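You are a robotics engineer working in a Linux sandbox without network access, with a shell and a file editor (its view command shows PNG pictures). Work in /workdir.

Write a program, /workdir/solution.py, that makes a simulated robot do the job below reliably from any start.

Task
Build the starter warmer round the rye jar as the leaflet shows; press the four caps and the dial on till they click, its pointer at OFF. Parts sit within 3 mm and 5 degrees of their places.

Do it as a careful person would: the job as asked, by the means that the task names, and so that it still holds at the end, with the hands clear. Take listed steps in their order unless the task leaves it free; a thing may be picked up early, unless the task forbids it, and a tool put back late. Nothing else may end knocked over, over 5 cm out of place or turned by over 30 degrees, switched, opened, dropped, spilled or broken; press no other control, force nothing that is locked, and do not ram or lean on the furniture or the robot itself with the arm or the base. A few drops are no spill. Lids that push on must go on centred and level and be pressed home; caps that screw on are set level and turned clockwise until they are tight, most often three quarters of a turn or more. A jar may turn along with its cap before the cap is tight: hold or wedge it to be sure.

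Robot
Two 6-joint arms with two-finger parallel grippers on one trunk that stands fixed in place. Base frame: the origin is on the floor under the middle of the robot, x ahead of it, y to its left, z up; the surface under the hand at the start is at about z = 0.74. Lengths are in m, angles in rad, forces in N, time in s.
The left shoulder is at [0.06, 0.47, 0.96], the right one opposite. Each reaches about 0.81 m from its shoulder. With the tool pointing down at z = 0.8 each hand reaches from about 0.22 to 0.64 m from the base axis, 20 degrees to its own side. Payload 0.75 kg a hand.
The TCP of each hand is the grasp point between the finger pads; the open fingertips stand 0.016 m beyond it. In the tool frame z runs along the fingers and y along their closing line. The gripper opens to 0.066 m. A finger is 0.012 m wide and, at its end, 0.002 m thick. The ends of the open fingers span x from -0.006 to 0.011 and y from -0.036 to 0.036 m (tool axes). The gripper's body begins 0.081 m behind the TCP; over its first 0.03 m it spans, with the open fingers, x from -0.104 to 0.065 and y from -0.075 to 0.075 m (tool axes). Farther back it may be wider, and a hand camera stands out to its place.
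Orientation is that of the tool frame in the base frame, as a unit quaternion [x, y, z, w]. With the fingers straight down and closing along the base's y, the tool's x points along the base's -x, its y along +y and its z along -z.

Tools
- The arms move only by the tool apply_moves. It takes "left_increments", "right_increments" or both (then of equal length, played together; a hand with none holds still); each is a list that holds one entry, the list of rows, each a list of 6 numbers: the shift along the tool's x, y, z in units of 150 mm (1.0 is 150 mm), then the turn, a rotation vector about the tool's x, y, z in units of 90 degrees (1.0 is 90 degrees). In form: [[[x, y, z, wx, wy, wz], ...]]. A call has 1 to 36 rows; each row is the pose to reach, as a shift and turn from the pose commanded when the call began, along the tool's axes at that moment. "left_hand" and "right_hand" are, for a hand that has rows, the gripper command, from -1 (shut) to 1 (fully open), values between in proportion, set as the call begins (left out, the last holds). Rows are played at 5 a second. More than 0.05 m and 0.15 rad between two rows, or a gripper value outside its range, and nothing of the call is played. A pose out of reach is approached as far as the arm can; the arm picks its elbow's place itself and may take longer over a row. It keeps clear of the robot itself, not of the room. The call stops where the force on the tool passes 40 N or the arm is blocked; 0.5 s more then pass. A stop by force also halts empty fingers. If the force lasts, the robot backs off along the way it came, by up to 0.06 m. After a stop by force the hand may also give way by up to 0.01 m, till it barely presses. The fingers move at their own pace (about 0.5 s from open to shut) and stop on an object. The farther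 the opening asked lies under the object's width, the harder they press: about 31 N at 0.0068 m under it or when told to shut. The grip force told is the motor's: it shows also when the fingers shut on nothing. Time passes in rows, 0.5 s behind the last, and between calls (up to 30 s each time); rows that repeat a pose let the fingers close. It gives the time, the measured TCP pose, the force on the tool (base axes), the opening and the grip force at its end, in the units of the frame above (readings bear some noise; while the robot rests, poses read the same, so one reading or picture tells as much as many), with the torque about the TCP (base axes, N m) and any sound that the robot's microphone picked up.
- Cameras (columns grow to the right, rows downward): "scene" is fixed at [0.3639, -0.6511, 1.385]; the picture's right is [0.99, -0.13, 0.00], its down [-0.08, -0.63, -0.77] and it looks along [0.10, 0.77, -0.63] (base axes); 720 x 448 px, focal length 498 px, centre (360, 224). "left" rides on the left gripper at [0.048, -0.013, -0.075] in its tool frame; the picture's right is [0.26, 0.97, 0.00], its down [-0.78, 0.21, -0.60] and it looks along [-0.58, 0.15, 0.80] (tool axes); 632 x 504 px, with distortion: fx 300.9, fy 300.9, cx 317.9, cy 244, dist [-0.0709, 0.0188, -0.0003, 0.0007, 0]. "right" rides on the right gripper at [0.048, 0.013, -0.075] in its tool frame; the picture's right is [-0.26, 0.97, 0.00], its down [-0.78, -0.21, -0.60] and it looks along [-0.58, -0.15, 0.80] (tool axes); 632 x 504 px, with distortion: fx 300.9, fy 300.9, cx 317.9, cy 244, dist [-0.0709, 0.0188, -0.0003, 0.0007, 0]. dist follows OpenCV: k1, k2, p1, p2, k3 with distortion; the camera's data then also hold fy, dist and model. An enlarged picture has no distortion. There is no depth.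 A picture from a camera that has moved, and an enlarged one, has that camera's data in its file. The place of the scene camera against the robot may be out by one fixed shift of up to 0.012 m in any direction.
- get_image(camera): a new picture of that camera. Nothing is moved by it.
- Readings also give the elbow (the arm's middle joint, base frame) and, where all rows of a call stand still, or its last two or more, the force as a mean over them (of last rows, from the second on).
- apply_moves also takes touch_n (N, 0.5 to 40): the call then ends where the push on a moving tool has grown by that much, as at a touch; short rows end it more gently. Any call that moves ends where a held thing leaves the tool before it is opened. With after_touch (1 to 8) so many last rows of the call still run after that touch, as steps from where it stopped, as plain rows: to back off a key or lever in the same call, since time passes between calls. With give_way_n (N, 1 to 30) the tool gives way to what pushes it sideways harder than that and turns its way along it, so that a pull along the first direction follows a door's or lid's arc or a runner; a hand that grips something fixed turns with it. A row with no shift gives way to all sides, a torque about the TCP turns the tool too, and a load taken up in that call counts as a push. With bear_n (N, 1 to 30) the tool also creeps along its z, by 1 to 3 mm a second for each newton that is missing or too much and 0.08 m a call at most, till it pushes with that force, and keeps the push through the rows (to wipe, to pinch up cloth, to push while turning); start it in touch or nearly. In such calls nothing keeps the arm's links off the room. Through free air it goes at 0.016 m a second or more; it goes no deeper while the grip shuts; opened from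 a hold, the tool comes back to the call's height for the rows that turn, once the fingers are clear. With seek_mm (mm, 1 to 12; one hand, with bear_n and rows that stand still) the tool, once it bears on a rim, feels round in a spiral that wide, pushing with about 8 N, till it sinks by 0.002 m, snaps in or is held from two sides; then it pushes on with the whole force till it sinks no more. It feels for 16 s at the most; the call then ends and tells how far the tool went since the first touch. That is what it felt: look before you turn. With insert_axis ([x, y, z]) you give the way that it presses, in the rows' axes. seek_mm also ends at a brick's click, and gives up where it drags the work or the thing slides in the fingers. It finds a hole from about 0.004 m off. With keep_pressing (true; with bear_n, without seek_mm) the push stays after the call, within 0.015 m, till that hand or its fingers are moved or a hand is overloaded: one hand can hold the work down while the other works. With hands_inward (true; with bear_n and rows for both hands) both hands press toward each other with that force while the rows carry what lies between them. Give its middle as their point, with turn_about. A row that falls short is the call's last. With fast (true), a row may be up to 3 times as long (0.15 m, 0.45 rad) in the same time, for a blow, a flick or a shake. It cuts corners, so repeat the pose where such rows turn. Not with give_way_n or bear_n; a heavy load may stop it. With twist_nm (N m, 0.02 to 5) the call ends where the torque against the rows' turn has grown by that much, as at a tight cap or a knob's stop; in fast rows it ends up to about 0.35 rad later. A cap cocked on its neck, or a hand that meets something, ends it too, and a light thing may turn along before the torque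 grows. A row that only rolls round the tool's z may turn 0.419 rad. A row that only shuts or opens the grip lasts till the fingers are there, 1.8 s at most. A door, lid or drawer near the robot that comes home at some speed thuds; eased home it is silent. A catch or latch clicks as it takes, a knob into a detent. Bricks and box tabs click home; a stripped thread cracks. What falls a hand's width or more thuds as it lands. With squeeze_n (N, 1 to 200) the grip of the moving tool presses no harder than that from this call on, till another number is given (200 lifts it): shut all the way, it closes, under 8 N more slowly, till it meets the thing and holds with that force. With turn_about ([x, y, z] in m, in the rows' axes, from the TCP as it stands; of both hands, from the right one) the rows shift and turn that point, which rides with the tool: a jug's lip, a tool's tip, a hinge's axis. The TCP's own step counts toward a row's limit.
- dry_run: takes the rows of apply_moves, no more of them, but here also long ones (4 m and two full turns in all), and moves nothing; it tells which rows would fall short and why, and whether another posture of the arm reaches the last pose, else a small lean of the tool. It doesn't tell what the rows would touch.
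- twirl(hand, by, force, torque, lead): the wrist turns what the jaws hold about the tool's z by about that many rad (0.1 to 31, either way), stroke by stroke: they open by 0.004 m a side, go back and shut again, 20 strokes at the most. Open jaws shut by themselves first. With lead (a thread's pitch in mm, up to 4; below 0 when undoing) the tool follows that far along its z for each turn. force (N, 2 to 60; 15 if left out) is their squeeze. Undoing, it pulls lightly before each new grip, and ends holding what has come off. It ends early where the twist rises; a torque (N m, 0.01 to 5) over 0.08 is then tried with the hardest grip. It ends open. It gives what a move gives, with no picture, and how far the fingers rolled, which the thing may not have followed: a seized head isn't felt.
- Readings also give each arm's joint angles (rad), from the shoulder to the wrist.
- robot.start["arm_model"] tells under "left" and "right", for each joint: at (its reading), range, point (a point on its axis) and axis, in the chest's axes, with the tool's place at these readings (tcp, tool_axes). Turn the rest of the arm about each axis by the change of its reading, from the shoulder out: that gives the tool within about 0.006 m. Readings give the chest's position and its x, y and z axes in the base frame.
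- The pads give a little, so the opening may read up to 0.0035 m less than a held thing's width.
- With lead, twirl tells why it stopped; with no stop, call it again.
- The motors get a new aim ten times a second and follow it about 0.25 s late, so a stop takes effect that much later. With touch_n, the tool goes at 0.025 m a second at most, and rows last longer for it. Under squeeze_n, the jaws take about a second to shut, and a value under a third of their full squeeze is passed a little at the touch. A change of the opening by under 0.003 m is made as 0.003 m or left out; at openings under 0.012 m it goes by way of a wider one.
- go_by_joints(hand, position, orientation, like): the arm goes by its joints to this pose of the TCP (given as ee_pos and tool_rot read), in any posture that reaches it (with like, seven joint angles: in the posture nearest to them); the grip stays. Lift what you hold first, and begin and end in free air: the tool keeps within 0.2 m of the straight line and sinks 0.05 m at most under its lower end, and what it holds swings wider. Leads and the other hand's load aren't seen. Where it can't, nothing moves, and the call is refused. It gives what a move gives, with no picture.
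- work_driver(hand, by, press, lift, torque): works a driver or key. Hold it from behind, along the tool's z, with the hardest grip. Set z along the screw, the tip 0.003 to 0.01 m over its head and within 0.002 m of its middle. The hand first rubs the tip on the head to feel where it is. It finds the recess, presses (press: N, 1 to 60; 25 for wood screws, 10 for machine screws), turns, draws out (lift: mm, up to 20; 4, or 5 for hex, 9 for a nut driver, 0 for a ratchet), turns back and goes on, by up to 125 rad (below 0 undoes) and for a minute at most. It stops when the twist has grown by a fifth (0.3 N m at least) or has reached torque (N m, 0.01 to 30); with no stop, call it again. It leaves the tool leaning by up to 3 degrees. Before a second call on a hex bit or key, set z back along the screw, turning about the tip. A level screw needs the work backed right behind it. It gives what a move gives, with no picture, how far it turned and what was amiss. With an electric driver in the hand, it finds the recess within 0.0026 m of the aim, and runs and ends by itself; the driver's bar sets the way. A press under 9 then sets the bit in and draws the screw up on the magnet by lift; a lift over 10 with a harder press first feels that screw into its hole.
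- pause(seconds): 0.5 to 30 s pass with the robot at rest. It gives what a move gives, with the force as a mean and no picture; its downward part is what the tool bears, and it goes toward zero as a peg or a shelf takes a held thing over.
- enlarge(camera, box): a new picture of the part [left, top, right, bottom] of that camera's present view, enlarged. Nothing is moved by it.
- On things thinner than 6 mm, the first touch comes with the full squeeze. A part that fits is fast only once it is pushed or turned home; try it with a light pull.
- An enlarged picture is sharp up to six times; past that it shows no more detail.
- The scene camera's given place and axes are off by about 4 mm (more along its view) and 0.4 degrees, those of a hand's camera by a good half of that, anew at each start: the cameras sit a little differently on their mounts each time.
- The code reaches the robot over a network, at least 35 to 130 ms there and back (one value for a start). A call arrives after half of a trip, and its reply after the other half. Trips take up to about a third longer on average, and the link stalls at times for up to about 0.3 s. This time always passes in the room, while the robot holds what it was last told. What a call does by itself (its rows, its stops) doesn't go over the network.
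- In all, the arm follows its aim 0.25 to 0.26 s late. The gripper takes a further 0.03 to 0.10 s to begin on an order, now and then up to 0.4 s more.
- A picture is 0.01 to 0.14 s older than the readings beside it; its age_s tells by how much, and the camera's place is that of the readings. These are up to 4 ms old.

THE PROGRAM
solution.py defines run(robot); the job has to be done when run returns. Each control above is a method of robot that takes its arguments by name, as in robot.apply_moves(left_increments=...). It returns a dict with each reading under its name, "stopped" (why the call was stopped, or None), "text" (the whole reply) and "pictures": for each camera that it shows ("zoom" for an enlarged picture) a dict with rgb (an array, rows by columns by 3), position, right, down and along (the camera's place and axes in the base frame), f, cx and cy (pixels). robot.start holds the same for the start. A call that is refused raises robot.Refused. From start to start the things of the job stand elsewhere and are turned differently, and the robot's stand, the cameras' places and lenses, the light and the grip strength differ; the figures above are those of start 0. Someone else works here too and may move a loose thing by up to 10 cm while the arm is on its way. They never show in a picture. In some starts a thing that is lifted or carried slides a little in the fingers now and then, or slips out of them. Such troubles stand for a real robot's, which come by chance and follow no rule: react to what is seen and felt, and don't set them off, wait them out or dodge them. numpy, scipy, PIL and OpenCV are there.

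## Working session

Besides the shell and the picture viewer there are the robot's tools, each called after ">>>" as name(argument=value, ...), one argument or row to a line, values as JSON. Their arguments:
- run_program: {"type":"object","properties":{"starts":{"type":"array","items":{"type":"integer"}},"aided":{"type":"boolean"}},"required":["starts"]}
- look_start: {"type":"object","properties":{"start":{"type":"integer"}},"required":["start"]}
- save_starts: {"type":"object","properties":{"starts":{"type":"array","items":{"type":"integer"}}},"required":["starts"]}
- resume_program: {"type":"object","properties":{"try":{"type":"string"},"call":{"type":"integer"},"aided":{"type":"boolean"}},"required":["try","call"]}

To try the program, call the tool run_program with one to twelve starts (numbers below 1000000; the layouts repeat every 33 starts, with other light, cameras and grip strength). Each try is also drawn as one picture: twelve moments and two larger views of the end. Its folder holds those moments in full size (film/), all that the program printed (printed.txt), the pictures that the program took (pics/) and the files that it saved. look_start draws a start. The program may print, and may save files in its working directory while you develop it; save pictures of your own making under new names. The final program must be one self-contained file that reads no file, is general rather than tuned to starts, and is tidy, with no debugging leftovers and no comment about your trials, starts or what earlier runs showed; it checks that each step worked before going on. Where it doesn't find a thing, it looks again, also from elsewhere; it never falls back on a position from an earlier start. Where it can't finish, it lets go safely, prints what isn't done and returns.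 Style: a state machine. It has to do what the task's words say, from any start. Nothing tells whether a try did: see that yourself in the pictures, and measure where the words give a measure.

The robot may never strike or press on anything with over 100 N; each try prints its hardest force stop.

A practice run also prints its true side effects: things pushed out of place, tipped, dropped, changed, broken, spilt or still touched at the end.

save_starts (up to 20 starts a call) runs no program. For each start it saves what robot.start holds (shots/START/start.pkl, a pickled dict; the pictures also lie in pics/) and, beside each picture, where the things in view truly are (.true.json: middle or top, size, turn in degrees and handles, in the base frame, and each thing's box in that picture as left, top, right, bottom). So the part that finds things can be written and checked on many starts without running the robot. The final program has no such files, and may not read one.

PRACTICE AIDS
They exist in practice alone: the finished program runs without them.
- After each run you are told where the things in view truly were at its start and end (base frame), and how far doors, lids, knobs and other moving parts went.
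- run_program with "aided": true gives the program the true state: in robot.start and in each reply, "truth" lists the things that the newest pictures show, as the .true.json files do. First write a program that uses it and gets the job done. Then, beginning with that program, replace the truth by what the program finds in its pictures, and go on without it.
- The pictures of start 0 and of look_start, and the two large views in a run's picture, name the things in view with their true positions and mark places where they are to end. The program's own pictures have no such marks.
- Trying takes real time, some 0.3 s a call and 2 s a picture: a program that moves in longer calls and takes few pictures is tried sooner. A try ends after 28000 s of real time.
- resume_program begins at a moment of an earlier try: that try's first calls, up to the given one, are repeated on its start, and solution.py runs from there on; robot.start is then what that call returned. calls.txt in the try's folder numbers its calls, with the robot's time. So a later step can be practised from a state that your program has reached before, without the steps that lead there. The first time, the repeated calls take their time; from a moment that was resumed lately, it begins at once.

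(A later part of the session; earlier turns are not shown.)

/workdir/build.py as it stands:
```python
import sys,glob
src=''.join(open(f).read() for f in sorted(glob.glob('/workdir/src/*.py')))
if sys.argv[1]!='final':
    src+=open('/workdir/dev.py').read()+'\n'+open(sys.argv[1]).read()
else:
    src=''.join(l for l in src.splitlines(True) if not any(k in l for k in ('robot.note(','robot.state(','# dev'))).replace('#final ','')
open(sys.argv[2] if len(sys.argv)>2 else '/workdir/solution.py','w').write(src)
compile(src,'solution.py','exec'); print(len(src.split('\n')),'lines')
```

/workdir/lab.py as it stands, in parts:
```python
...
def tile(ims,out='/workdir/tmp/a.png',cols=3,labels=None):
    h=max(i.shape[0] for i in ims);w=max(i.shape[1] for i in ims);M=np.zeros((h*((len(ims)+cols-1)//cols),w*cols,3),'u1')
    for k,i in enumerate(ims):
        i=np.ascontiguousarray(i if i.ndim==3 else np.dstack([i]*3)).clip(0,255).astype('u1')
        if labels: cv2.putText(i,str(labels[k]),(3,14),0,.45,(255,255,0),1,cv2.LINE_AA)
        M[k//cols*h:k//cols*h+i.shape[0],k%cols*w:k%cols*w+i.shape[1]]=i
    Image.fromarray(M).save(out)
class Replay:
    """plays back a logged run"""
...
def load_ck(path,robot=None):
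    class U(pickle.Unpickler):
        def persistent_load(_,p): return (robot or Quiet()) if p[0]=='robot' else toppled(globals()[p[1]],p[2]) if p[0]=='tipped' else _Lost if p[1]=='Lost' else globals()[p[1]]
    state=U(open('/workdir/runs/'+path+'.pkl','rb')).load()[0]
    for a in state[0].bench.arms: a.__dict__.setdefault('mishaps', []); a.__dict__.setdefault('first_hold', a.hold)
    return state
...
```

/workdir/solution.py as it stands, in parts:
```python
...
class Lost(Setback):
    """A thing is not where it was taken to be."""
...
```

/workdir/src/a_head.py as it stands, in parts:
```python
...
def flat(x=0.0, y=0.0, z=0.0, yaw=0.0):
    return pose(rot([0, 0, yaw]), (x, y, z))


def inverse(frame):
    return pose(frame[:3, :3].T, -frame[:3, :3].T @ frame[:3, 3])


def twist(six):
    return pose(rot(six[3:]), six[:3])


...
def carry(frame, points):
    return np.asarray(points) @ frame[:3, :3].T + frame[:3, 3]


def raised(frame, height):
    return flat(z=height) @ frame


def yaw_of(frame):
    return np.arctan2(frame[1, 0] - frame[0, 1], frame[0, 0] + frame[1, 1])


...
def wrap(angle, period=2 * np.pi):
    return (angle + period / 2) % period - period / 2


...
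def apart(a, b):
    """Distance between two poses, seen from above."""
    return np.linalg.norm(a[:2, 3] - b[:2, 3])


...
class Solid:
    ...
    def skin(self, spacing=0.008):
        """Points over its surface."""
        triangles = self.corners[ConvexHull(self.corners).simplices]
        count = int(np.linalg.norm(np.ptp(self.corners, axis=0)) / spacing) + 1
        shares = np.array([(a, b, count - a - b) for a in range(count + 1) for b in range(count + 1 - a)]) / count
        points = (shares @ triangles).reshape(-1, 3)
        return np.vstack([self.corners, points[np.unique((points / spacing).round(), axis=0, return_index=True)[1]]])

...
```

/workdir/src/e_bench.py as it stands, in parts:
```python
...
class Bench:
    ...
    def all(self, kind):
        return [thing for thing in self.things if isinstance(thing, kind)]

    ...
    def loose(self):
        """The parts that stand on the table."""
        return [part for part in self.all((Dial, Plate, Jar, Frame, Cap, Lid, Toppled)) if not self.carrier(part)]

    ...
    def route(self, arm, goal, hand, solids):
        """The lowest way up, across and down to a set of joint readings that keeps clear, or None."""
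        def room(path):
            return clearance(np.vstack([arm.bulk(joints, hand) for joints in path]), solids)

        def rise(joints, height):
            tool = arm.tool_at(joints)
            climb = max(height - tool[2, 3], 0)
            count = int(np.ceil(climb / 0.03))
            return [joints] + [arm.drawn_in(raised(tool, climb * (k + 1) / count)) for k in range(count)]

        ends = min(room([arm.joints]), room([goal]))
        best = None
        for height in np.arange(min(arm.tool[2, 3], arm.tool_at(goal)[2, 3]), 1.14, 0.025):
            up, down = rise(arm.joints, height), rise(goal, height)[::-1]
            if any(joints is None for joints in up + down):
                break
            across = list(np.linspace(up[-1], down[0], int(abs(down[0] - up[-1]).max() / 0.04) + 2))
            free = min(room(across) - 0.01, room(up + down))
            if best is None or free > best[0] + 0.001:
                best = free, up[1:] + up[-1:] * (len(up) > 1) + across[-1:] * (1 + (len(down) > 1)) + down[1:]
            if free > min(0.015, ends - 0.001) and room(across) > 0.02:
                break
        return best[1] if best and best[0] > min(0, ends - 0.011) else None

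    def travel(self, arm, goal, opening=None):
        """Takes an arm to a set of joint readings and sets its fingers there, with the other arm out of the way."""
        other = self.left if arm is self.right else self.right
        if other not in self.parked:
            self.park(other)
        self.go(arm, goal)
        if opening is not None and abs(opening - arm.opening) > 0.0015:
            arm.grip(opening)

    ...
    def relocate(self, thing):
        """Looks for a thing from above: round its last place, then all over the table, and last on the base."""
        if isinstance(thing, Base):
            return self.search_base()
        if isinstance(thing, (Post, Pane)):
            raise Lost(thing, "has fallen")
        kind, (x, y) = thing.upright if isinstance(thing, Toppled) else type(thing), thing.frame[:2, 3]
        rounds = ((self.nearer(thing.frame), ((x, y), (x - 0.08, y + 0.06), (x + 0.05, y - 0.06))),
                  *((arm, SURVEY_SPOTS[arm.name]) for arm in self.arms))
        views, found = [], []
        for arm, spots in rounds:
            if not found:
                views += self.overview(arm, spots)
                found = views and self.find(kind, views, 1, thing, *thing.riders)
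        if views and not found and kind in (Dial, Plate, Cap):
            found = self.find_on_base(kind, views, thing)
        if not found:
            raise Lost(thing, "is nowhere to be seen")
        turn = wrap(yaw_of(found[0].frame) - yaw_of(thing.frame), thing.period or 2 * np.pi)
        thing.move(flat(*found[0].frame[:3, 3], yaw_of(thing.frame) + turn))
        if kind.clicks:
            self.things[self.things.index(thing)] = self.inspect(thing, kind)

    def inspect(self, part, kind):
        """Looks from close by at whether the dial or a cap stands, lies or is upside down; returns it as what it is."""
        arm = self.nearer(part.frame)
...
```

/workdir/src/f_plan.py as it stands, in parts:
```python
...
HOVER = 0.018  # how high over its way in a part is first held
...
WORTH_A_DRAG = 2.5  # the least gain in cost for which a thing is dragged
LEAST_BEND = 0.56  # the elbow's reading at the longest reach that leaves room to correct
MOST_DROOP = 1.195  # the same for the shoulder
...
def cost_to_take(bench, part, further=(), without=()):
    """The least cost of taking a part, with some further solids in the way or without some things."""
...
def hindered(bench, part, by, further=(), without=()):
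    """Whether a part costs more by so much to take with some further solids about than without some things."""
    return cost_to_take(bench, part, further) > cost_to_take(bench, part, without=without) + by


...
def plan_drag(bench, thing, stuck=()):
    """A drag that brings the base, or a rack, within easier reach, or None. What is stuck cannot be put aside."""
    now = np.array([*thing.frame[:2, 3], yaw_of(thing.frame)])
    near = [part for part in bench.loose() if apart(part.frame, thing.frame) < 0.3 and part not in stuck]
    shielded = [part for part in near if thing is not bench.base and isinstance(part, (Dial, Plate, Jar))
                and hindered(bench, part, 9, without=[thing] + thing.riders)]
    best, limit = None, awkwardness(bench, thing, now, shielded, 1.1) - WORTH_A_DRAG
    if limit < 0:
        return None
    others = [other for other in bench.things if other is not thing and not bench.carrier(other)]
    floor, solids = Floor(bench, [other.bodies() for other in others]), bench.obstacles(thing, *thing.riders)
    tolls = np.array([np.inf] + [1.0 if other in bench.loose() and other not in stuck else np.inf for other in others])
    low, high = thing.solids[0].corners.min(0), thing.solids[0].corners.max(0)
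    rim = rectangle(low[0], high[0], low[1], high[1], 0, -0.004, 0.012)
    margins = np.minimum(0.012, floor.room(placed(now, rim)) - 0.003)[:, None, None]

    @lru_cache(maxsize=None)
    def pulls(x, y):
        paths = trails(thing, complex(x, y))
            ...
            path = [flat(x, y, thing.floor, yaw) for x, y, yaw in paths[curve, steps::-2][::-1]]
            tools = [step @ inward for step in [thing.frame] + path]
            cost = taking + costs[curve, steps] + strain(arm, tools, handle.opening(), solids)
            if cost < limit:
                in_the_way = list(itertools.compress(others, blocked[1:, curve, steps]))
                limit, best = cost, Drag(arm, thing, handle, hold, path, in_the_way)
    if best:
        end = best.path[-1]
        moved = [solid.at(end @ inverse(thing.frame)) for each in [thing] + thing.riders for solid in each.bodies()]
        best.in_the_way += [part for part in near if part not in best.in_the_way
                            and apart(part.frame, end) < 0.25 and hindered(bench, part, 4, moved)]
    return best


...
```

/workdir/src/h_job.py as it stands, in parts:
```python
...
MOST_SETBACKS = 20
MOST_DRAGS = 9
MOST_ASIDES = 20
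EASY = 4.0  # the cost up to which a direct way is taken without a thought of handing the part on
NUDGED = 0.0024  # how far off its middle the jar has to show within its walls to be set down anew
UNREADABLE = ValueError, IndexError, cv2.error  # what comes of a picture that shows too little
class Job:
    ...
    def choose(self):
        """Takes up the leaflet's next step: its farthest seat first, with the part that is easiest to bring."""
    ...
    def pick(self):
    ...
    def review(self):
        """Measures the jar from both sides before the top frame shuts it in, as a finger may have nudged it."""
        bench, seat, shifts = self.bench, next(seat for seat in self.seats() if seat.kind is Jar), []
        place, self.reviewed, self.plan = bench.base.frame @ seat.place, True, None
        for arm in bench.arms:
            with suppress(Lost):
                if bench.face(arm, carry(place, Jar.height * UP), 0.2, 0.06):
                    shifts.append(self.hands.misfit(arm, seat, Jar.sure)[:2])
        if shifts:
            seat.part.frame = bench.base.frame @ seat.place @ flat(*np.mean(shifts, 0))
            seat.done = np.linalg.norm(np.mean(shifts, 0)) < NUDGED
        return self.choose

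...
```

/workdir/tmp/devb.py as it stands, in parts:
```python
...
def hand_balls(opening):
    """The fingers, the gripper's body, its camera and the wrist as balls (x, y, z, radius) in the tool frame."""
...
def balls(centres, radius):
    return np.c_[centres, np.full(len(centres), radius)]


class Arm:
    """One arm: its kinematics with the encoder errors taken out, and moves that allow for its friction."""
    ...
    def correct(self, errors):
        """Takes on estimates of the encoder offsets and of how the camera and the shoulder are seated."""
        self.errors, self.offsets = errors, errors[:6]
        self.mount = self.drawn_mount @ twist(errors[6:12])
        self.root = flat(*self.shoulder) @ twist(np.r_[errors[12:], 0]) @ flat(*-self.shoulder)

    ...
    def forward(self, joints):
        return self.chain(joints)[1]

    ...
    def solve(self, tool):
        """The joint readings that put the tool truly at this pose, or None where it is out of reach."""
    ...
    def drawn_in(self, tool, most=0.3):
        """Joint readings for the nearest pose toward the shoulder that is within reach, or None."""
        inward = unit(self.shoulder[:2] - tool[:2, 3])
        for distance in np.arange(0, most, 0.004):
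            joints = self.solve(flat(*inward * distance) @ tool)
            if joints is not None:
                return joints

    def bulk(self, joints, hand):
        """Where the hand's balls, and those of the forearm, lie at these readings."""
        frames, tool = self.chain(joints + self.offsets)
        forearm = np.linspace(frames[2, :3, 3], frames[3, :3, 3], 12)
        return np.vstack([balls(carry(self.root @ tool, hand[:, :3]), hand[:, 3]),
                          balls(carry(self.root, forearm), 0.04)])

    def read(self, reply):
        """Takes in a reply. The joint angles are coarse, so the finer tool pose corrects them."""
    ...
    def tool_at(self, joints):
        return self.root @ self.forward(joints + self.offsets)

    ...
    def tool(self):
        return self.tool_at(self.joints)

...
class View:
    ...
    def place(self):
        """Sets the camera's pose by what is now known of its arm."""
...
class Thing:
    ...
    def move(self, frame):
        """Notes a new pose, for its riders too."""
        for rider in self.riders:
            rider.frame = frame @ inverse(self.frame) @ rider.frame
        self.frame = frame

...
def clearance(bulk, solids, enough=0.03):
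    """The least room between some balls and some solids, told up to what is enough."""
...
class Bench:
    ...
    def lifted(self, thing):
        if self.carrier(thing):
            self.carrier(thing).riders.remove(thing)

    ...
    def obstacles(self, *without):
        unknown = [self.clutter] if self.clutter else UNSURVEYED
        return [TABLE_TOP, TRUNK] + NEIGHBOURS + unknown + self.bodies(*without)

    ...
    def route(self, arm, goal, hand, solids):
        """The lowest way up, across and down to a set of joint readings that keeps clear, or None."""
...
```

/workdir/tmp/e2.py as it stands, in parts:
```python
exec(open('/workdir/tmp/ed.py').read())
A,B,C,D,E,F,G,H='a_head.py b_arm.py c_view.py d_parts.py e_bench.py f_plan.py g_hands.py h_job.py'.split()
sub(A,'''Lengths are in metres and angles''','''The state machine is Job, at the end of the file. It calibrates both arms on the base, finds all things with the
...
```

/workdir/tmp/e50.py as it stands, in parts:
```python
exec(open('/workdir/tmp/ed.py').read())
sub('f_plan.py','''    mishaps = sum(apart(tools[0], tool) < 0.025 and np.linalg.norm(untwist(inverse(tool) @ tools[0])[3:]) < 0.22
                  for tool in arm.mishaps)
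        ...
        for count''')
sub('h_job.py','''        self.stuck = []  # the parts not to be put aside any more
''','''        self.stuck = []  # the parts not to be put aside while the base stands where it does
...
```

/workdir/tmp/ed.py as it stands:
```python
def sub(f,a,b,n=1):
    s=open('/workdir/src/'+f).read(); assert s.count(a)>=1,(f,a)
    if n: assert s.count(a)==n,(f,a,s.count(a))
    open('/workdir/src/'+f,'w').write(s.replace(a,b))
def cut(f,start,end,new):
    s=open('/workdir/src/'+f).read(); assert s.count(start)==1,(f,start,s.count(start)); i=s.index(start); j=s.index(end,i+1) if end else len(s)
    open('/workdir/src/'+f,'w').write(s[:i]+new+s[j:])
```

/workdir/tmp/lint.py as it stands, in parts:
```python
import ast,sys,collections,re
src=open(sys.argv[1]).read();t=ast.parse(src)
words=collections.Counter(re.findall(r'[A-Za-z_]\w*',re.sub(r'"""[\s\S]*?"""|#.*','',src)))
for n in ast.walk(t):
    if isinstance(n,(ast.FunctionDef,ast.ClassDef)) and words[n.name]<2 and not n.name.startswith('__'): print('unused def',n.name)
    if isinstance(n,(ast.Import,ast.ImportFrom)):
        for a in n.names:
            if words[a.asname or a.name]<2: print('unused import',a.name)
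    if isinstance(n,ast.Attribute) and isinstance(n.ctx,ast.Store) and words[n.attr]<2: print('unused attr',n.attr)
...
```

View /workdir/tmp/a.png

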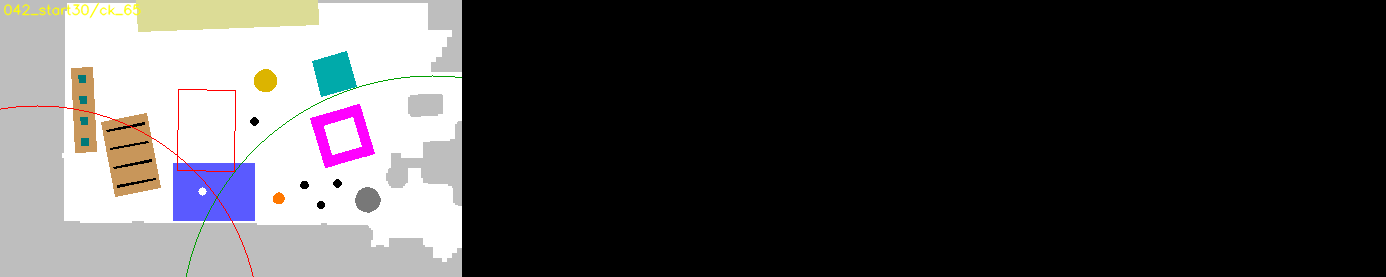

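```bash
cd /workdir; cat > tmp/k1.py <<'E'
exec(open('/workdir/lab.py').read())
r=Replay('050_start161')
job,_=load_ck('050_start161/ck_875');b=job.bench;a=b.left
job.choose();p=job.plan;print(p.part.frame[:3,3],p.target[:3,3],p.cost)
a.read(r.log[892][2]);a.aim=a.joints;a.load=p.part;a.hold=p.hold;b.lifted(p.part)
print('start',a.joints,a.tool[:3,3]);a2=Arm(r,'left');a2.correct(a.errors);a2.read(r.log[893][2]);print('end',a2.joints,a2.tool[:3,3])
goal=a.solve(raised(p.target,job.seat.rise+HOVER)@p.hold);print('goal',goal,a.tool_at(goal)[:3,3])
hand=np.vstack([hand_balls(.002),balls(carry(inverse(a.hold),a.load.skin()),0)]);S=b.obstacles(a.load)
path=b.route(a,goal,hand,S)
q=a.joints
for j in path:
    for x in np.linspace(q,j,max(2,int(abs(j-q).max()/.15)+2))[1:]:
        T=a.tool_at(x);print(x,T[:3,3],'low %.3f'%carry(T@inverse(a.hold),a.load.skin())[:,2].min(),'room %.1f'%(1e3*clearance(a.bulk(x,hand),S)))
    q=j
T=a.forward(a.joints)
for row in r.log[893][1]['left_increments'][0]:
    X=T@twist(np.array(row)*([.15]*3+[np.pi/2]*3));print(X[:3,3],np.round(row,2))
print(r.log[893][2]['text'][-500:])
ims=[]
for i in sorted(r.files):
    if 868<i<940: ims.append((i,cv2.resize(np.array(Image.open(r.files[i]).convert('RGB')),(474,378),interpolation=cv2.INTER_AREA)))
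tile([x for _,x in ims[:8]],cols=4,labels=[i for i,_ in ims[:8]])
E
python3 tmp/k1.py; grep -n "def skin" -A14 src/a_head.py
```

```text
[0.599 0.222 0.746] [0.33  0.06  0.773] 2.560464261263279
start [ 0.399  0.943  0.791  0.157  1.278 -0.862] [0.598 0.22  0.84 ]
end [ 0.956  0.37   1.328  0.073  1.229 -0.564] [0.342 0.061 0.981]
goal [ 0.964  0.388  1.348  0.117  1.219 -0.551] [0.331 0.056 0.967]
[ 0.399  0.923  0.746  0.155  1.342 -0.853] [0.598 0.22  0.865] low 0.785 room 18.7
[ 0.399  0.912  0.684  0.154  1.415 -0.843] [0.598 0.22  0.89 ] low 0.810 room 30.0
[ 0.399  0.913  0.597  0.153  1.499 -0.832] [0.598 0.22  0.915] low 0.835 room 30.0
[ 0.399  0.939  0.464  0.153  1.606 -0.818] [0.598 0.22  0.94 ] low 0.860 room 30.0
[ 0.398  0.899  0.457  0.154  1.653 -0.812] [0.591 0.223 0.965] low 0.885 room 30.0
[ 0.397  0.828  0.507  0.154  1.673 -0.811] [0.58  0.228 0.99 ] low 0.910 room 30.0
[ 0.397  0.828  0.507  0.154  1.673 -0.811] [0.58  0.228 0.99 ] low 0.910 room 30.0
[ 0.492  0.753  0.638  0.148  1.609 -0.766] [0.549 0.185 0.993] low 0.913 room 30.0
[ 0.586  0.677  0.768  0.141  1.545 -0.722] [0.512 0.147 0.994] low 0.915 room 30.0
[ 0.68   0.602  0.898  0.135  1.481 -0.678] [0.471 0.114 0.995] low 0.915 room 30.0
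[ 0.775  0.527  1.028  0.128  1.417 -0.633] [0.426 0.088 0.995] low 0.915 room 29.4
[ 0.869  0.452  1.159  0.122  1.353 -0.589] [0.379 0.069 0.993] low 0.913 room 30.0
[ 0.964  0.377  1.289  0.115  1.289 -0.544] [0.331 0.056 0.99 ] low 0.910 room 24.8
[ 0.964  0.377  1.289  0.115  1.289 -0.544] [0.331 0.056 0.99 ] low 0.910 room 24.8
[ 0.964  0.388  1.348  0.117  1.219 -0.551] [0.331 0.056 0.967] low 0.888 room 2.0
[0.6   0.21  0.864] [-0.02 -0.01 -0.14  0.    0.    0.  ]
[0.6   0.21  0.889] [-0.05 -0.01 -0.3   0.    0.    0.  ]
[0.598 0.211 0.894] [-0.05 -0.02 -0.33  0.02  0.02 -0.  ]
[0.598 0.211 0.894] [-0.05 -0.02 -0.33  0.02  0.02 -0.  ]
[0.572 0.177 0.906] [-0.21 -0.26 -0.38  0.02  0.02  0.02]
[0.543 0.147 0.917] [-0.35 -0.51 -0.43  0.02  0.01  0.04]
[0.511 0.12  0.927] [-0.46 -0.77 -0.47  0.03  0.01  0.06]
[0.477 0.097 0.937] [-0.54 -1.04 -0.52  0.03  0.01  0.08]
[0.44  0.079 0.946] [-0.58 -1.31 -0.57  0.03  0.    0.1 ]
[0.403 0.064 0.954] [-0.6  -1.58 -0.62  0.04  0.    0.12]
[0.364 0.053 0.961] [-0.59 -1.84 -0.67  0.04 -0.    0.14]
[0.326 0.047 0.967] [-0.55 -2.1  -0.72  0.05 -0.01  0.16]
[0.326 0.047 0.967] [-0.55 -2.1  -0.72  0.05 -0.01  0.16]
[0.326 0.047 0.967] [-0.55 -2.1  -0.72  0.05 -0.01  0.16]
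0647]
right_tool_rot: [0.025, 1.0, 0.009, 0.001]
right_wrist_force: [0.7, 0.7, 0.2]
right_mean force: [-0.34, -0.17, 0.18]
right_ft_torque: [-0.01, 0.0, -0.02]
right_opening: 0.0659
right_grasp_force: 0.1
right_joint angles: [0.028, -0.328, 0.0, 1.894, 0.017, 1.573, 0.079]
right_elbow: [0.0201, -0.4708, 1.263]
left joints allow a turn about the tool's z of: [2.443, -3.491]
chest position: [0.0001, -0.0002, 0.9602]
chest axes: [[1.0, 0.0, -0.0001], [0.0, 1.0, 0.0], [0.0001, 0.0, 1.0]]
heard: thud
137:    def skin(self, spacing=0.008):
138-        """Points over its surface."""
139-        triangles = self.corners[ConvexHull(self.corners).simplices]
140-        count = int(np.linalg.norm(np.ptp(self.corners, axis=0)) / spacing) + 1
141-        shares = np.array([(a, b, count - a - b) for a in range(count + 1) for b in range(count + 1 - a)]) / count
142-        points = (shares @ triangles).reshape(-1, 3)
143-        return np.vstack([self.corners, points[np.unique((points / spacing).round(), axis=0, return_index=True)[1]]])
144-
145-    def hides(self, eye, points, margin):
146-        normals, start = self.planes[:, :3], self.planes[:, :3] @ eye + self.planes[:, 3] - margin
147-        rate = (points - eye) @ normals.T
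148-        cross = -start / np.where(abs(rate) < 1e-12, 1e-12, rate)
149-        enter = np.where(rate < 0, cross, 0).max(-1)
150-        leave = np.where(rate >= 0, cross, 1).min(-1)
151-        return np.maximum(enter, 0) < np.minimum(leave, 1)
```

View /workdir/tmp/a.png

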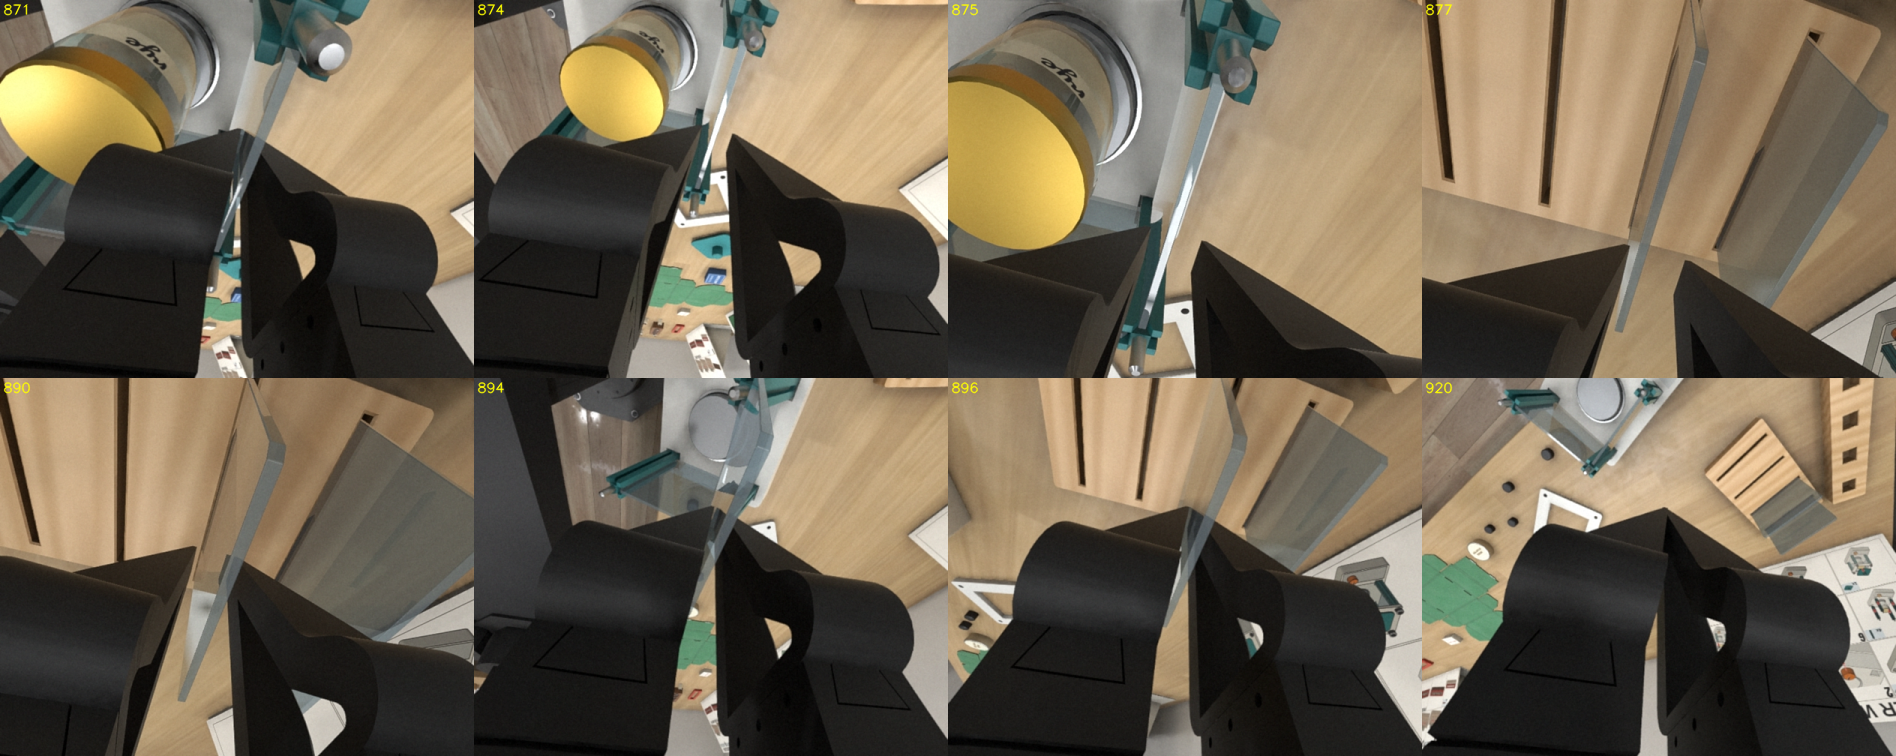

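```bash
cd /workdir; grep -n "def load_ck" -A14 lab.py; cat > tmp/k2.py <<'E'
exec(open('/workdir/lab.py').read())
r=Replay('050_start161');r.i=875;r.note=lambda *a:None;r.state=lambda *a:None
job,_=load_ck('050_start161/ck_875');b=job.bench;a=b.left
job.robot=b.robot=job.hands.robot=b.left.robot=b.right.robot=r
job.choose();job.pick();p=job.plan;print(r.i,p.target[:3,3])
seat,base=job.seat,b.base
turn = yaw_of(inverse(base.frame @ seat.place) @ p.target)
goal=a.solve(raised(base.frame@seat.place@flat(yaw=turn-wrap(turn,seat.period)),seat.rise+HOVER)@a.hold)
hand=np.vstack([hand_balls(.002),balls(carry(inverse(a.hold),a.load.skin()),0)]);S=b.obstacles(a.load)
room=lambda path:clearance(np.vstack([a.bulk(j,hand) for j in path]),S)
def rise(joints, height):
    tool = a.tool_at(joints);climb = max(height - tool[2, 3], 0);count = int(np.ceil(climb / 0.03))
    return [joints] + [a.drawn_in(raised(tool, climb * (k + 1) / count)) for k in range(count)]
print('ends',room([a.joints]),room([goal]))
for height in np.arange(min(a.tool[2, 3], a.tool_at(goal)[2, 3]), 1.14, 0.025):
    up, down = rise(a.joints, height), rise(goal, height)[::-1]
    if any(j is None for j in up+down): print(height,'None');break
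    across = list(np.linspace(up[-1], down[0], int(abs(down[0] - up[-1]).max() / 0.04) + 2))
    fine=list(np.linspace(up[-1], down[0],100))
    print('%.3f across %.4f fine %.4f up %.4f down %.4f'%(height,room(across),room(fine),room(up),room(down)))
print([a.tool_at(j)[:3,3] for j in b.route(a,goal,hand,S)])
E
python3 tmp/k2.py
```

```text
89:def load_ck(path,robot=None):
90-    class U(pickle.Unpickler):
91-        def persistent_load(_,p): return (robot or Quiet()) if p[0]=='robot' else toppled(globals()[p[1]],p[2]) if p[0]=='tipped' else _Lost if p[1]=='Lost' else globals()[p[1]]
92-    state=U(open('/workdir/runs/'+path+'.pkl','rb')).load()[0]
93-    for a in state[0].bench.arms: a.__dict__.setdefault('mishaps', []); a.__dict__.setdefault('first_hold', a.hold)
94-    return state
95-def view_at(run,b,i):
96-    """the view taken at call i of a run, with the bench's calibration"""
97-    r=Replay(run) if isinstance(run,str) else run
98-    k=max(j for j in range(i) if 'left_ee_pos' in r.log[j][2])
99-    for a in b.arms:a.read(r.log[k][2])
100-    a=b.left if r.log[i][1]['camera']=='left' else b.right
101-    return View(list(r.reply(i)['pictures'].values())[0],a)
102-def shots(run,lo,hi):
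103-    r=Replay(run);return [(i,r.log[i][0][0],r.files[i].split('/')[-1][:3]) for i in range(lo,min(hi,len(r.log))) if i in r.files]
892 [0.33  0.06  0.773]
ends -0.007344257333082971 0.0019999999999995577
0.840 across -0.0073 fine -0.0073 up -0.0073 down 0.0020
0.865 across -0.0049 fine -0.0061 up -0.0073 down 0.0020
0.890 across -0.0033 fine -0.0033 up -0.0073 down 0.0020
0.915 across 0.0020 fine -0.0015 up -0.0073 down 0.0020
0.940 across 0.0020 fine -0.0008 up -0.0073 down 0.0020
0.965 across 0.0020 fine 0.0020 up -0.0073 down 0.0020
0.990 across 0.0237 fine 0.0237 up -0.0073 down 0.0020
1.015 across 0.0300 fine 0.0300 up -0.0073 down 0.0020
1.040 across 0.0300 fine 0.0300 up -0.0073 down 0.0020
1.065 across 0.0300 fine 0.0300 up -0.0073 down 0.0020
1.090 across 0.0300 fine 0.0300 up -0.0073 down 0.0020
1.115 across 0.0300 fine 0.0300 up -0.0073 down 0.0020
1.140 across 0.0300 fine 0.0300 up -0.0073 down 0.0020
[array([0.598, 0.22 , 0.865]), array([0.598, 0.22 , 0.89 ]), array([0.598, 0.22 , 0.915]), array([0.598, 0.22 , 0.915]), array([0.331, 0.057, 0.968])]
```

```bash
cd /workdir; python3 - <<'E'
exec(open('/workdir/tmp/ed.py').read())
cut('e_bench.py','''        ends = min(room([arm.joints]), room([goal]))''','''    def travel(''','''        ends, tight_ways = min(room([arm.joints]), room([goal])), []
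        for height in np.arange(min(arm.tool[2, 3], arm.tool_at(goal)[2, 3]), 1.14, 0.025):
            up, down = rise(arm.joints, height), rise(goal, height)[::-1]
            if any(joints is None for joints in up + down):
                break
            across = list(np.linspace(up[-1], down[0], int(abs(down[0] - up[-1]).max() / 0.04) + 2))
            way = up[1:] + up[-1:] * (len(up) > 1) + across[-1:] * (1 + (len(down) > 1)) + down[1:]
            overhead = room(across)
            free = min(overhead - 0.01, room(up + down))
            if free > min(0.015, ends - 0.001) and overhead > 0.02:
                return way
            if free > min(0, ends - 0.011):
                tight_ways.append((free + overhead / 2 - height / 25, way))
        return max(tight_ways, key=lambda each: each[0], default=(0, None))[1]

''')
sub('e_bench.py','''        if kind.clicks:
            self.things[self.things.index(thing)] = self.inspect(thing, kind)
''','''        if kind.clicks:
            seen = self.inspect(thing, kind)
            thing.move(seen.frame)
            self.things[self.things.index(thing)] = thing if type(seen) is type(thing) else seen
''')
sub('h_job.py','MOST_DRAGS = 9','MOST_DRAGS = 14')
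E
python3 tmp/k2.py | tail -1; ls -d runs/0[34]*_start{7,40,73,106,139} 2>/dev/null; cat > tmp/k3.py <<'E'
exec(open('/workdir/lab.py').read())
for ck in sys.argv[1:]:
    b=load_ck(ck)[0].bench;out=[]
    for rack in b.all((PaneRack,PostRack)):
        for part in b.loose():
            if isinstance(part,(Dial,Plate,Jar)) and apart(part.frame,rack.frame)<.3:
                w,wo=cost_to_take(b,part),cost_to_take(b,part,without=[rack]+rack.riders)
                if w>wo+5 or w>10: out.append('%s/%s %.1f %.1f'%(rack.name,part.name,w,wo))
    if out: print(ck,out,flush=True)
E
L=""; for d in runs/050_start162 runs/050_start63 runs/048_* runs/042_* runs/036_* runs/035_*; do c=$(ls $d | grep '^ck_' | sed 's/ck_//;s/.pkl//' | sort -n | head -1); L="$L ${d#runs/}/ck_$c"; done; time timeout 120 python3 tmp/k3.py $L
```

```text
[array([0.598, 0.22 , 0.865]), array([0.598, 0.22 , 0.89 ]), array([0.598, 0.22 , 0.915]), array([0.598, 0.22 , 0.94 ]), array([0.591, 0.223, 0.965]), array([0.58 , 0.228, 0.99 ]), array([0.58 , 0.228, 0.99 ]), array([0.331, 0.057, 0.99 ]), array([0.331, 0.057, 0.99 ]), array([0.331, 0.057, 0.968])]
runs/032_start40
runs/035_start73
runs/049_start139
050_start162/ck_69 ['pane rack/dial inf 16.6', 'post rack/dial inf inf']
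050_start63/ck_65 ['pane rack/dial inf inf', 'post rack/dial inf inf']
048_start58/ck_65 ['pane rack/jar 14.4 14.4']
042_start25/ck_65 ['pane rack/jar 14.2 14.2']
042_start29/ck_87 ['pane rack/jar 11.6 11.6']
042_start30/ck_65 ['pane rack/dial inf inf', 'post rack/dial inf inf']
035_start67/ck_61 ['pane rack/heat plate inf 6.4', 'post rack/heat plate inf inf']
035_start73/ck_61 ['pane rack/dial inf 6.5', 'post rack/dial inf inf']
035_start85/ck_59 ['pane rack/heat plate inf inf', 'post rack/heat plate inf 0.5']
real	0m55.746s
user	0m54.728s
sys	0m0.254s
```

```bash
cd /workdir; python3 - <<'E'
exec(open('/workdir/tmp/ed.py').read())
sub('f_plan.py','''    shielded = [part for part in near if thing is not bench.base and isinstance(part, (Dial, Plate, Jar))
                and hindered(bench, part, 9, without=[thing] + thing.riders)]
''','''    whole = [thing] + thing.riders
    shielded = [part for part in near if thing is not bench.base and isinstance(part, (Dial, Plate, Jar))
                and hindered(bench, part, 9, without=whole) and cost_to_take(bench, part, without=whole) < AWKWARD]
''')
sub('f_plan.py','bench.obstacles(thing, *thing.riders)','bench.obstacles(*whole)')
sub('f_plan.py','for each in [thing] + thing.riders for solid','for each in whole for solid')
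sub('f_plan.py','LEAST_BEND =','AWKWARD = 11.0  # the cost of taking a part beyond which no rack is moved for it\nLEAST_BEND =')
sub('h_job.py','''        if shifts:
            seat.part.frame = bench.base.frame @ seat.place @ flat(*np.mean(shifts, 0))
            seat.done = np.linalg.norm(np.mean(shifts, 0)) < NUDGED
''','''        if not shifts:
            raise Lost(seat.part, "is not in its place")
        seat.part.frame = bench.base.frame @ seat.place @ flat(*np.mean(shifts, 0))
        seat.done = np.linalg.norm(np.mean(shifts, 0)) < NUDGED
''')
sub('h_job.py','NUDGED = 0.0024','NUDGED = 0.0023')
E
(timeout 130 python3 exp/t_arr.py 050_start162/ck_69 > tmp/o1.txt 2>&1 &) ; python3 build.py final; python3 tmp/lint.py solution.py; awk 'length>120' solution.py; cp solution.py bak/final_051.py; rm -rf bak/src_051; cp -r src bak/src_051; for d in runs/050_start1{51,61} runs/049_start1{32,61}; do ls -l --time-style=full-iso $d/solution.py $d/calls.txt $d/film.png $d/pics/000_left.png| awk '{print $7,$9}'; done; python3 - <<'E'
import pickle
for r in ('050_start161','048_start60'):
    L=pickle.load(open(f'/workdir/runs/{r}/log.pkl','rb'));print(r,len(L),sum(l[3] for l in L))
E
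sleep 75; cat tmp/o1.txt
```

```text
2514 lines
toppled 1187 {'name', 'lowest', 'tip', 'width', 'outline', 'upright'}
turned 925 {'views'}
guesses 997 {'views'}
00:00:00.000000000 runs/050_start151/calls.txt
00:00:00.000000000 runs/050_start151/film.png
00:00:00.000000000 runs/050_start151/pics/000_left.png
06:57:16.224753941 runs/050_start151/solution.py
00:00:00.000000000 runs/050_start161/calls.txt
00:00:00.000000000 runs/050_start161/film.png
00:00:00.000000000 runs/050_start161/pics/000_left.png
06:57:24.244639053 runs/050_start161/solution.py
00:00:00.000000000 runs/049_start132/calls.txt
00:00:00.000000000 runs/049_start132/film.png
00:00:00.000000000 runs/049_start132/pics/000_left.png
05:32:19.745890837 runs/049_start132/solution.py
00:00:00.000000000 runs/049_start161/calls.txt
00:00:00.000000000 runs/049_start161/film.png
00:00:00.000000000 runs/049_start161/pics/000_left.png
05:32:25.924925270 runs/049_start161/solution.py
050_start161 1166 2635.8229949474335
048_start60 1192 2808.5239186286926
Traceback (most recent call last):
  File "/workdir/exp/t_arr.py", line 30, in <module>
    j=Dry(b);j.old=b.base.bodies();t0=time.time();j.run(j.arrange)
                                                  ~~~~~^^^^^^^^^^^
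  File "/workdir/src/h_job.py", line 38, in run
    state = state()
  File "/workdir/src/h_job.py", line 220, in review
    if bench.face(arm, carry(place, Jar.height * UP), 0.2, 0.06):
       ~~~~~~~~~~^^^^^^^^^^^^^^^^^^^^^^^^^^^^^^^^^^^^^^^^^^^^^^^
  File "/workdir/src/e_bench.py", line 169, in face
    self.travel(arm, joints, opening)
    ~~~~~~~~~~~^^^^^^^^^^^^^^^^^^^^^^
  File "/workdir/src/e_bench.py", line 128, in travel
    self.park(other)
    ~~~~~~~~~^^^^^^^
  File "/workdir/src/e_bench.py", line 144, in park
    self.go(arm, arm.solve(pointing_down((0.33, 0.45 * arm.side, 1.06), 0)))
    ~~~~~~~^^^^^^^^^^^^^^^^^^^^^^^^^^^^^^^^^^^^^^^^^^^^^^^^^^^^^^^^^^^^^^^^^
  File "/workdir/src/e_bench.py", line 141, in go
    arm.pursue(path, rest=2)
    ~~~~~~~~~~^^^^^^^^^^^^^^
  File "/workdir/src/b_arm.py", line 220, in pursue
    stopped = self.drive(self.aims_along(path), **options)["stopped"]
              ~~~~~~~~~~^^^^^^^^^^^^^^^^^^^^^^^^^^^^^^^^^^
  File "/workdir/src/b_arm.py", line 196, in drive
    reply = self.play(rows[first:first + MOST_ROWS], **options)
  File "/workdir/src/b_arm.py", line 151, in play
    reply = self.robot.apply_moves(**options)
            ^^^^^^^^^^^^^^^^^^^^^^
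AttributeError: 'Quiet' object has no attribute 'apply_moves'
```

```bash
cd /workdir; python3 -c "import solution; print('ok')"; grep -nE "note\(|\.state\(|# dev|#final|open\(|pickle" solution.py
```

```text
ok
```

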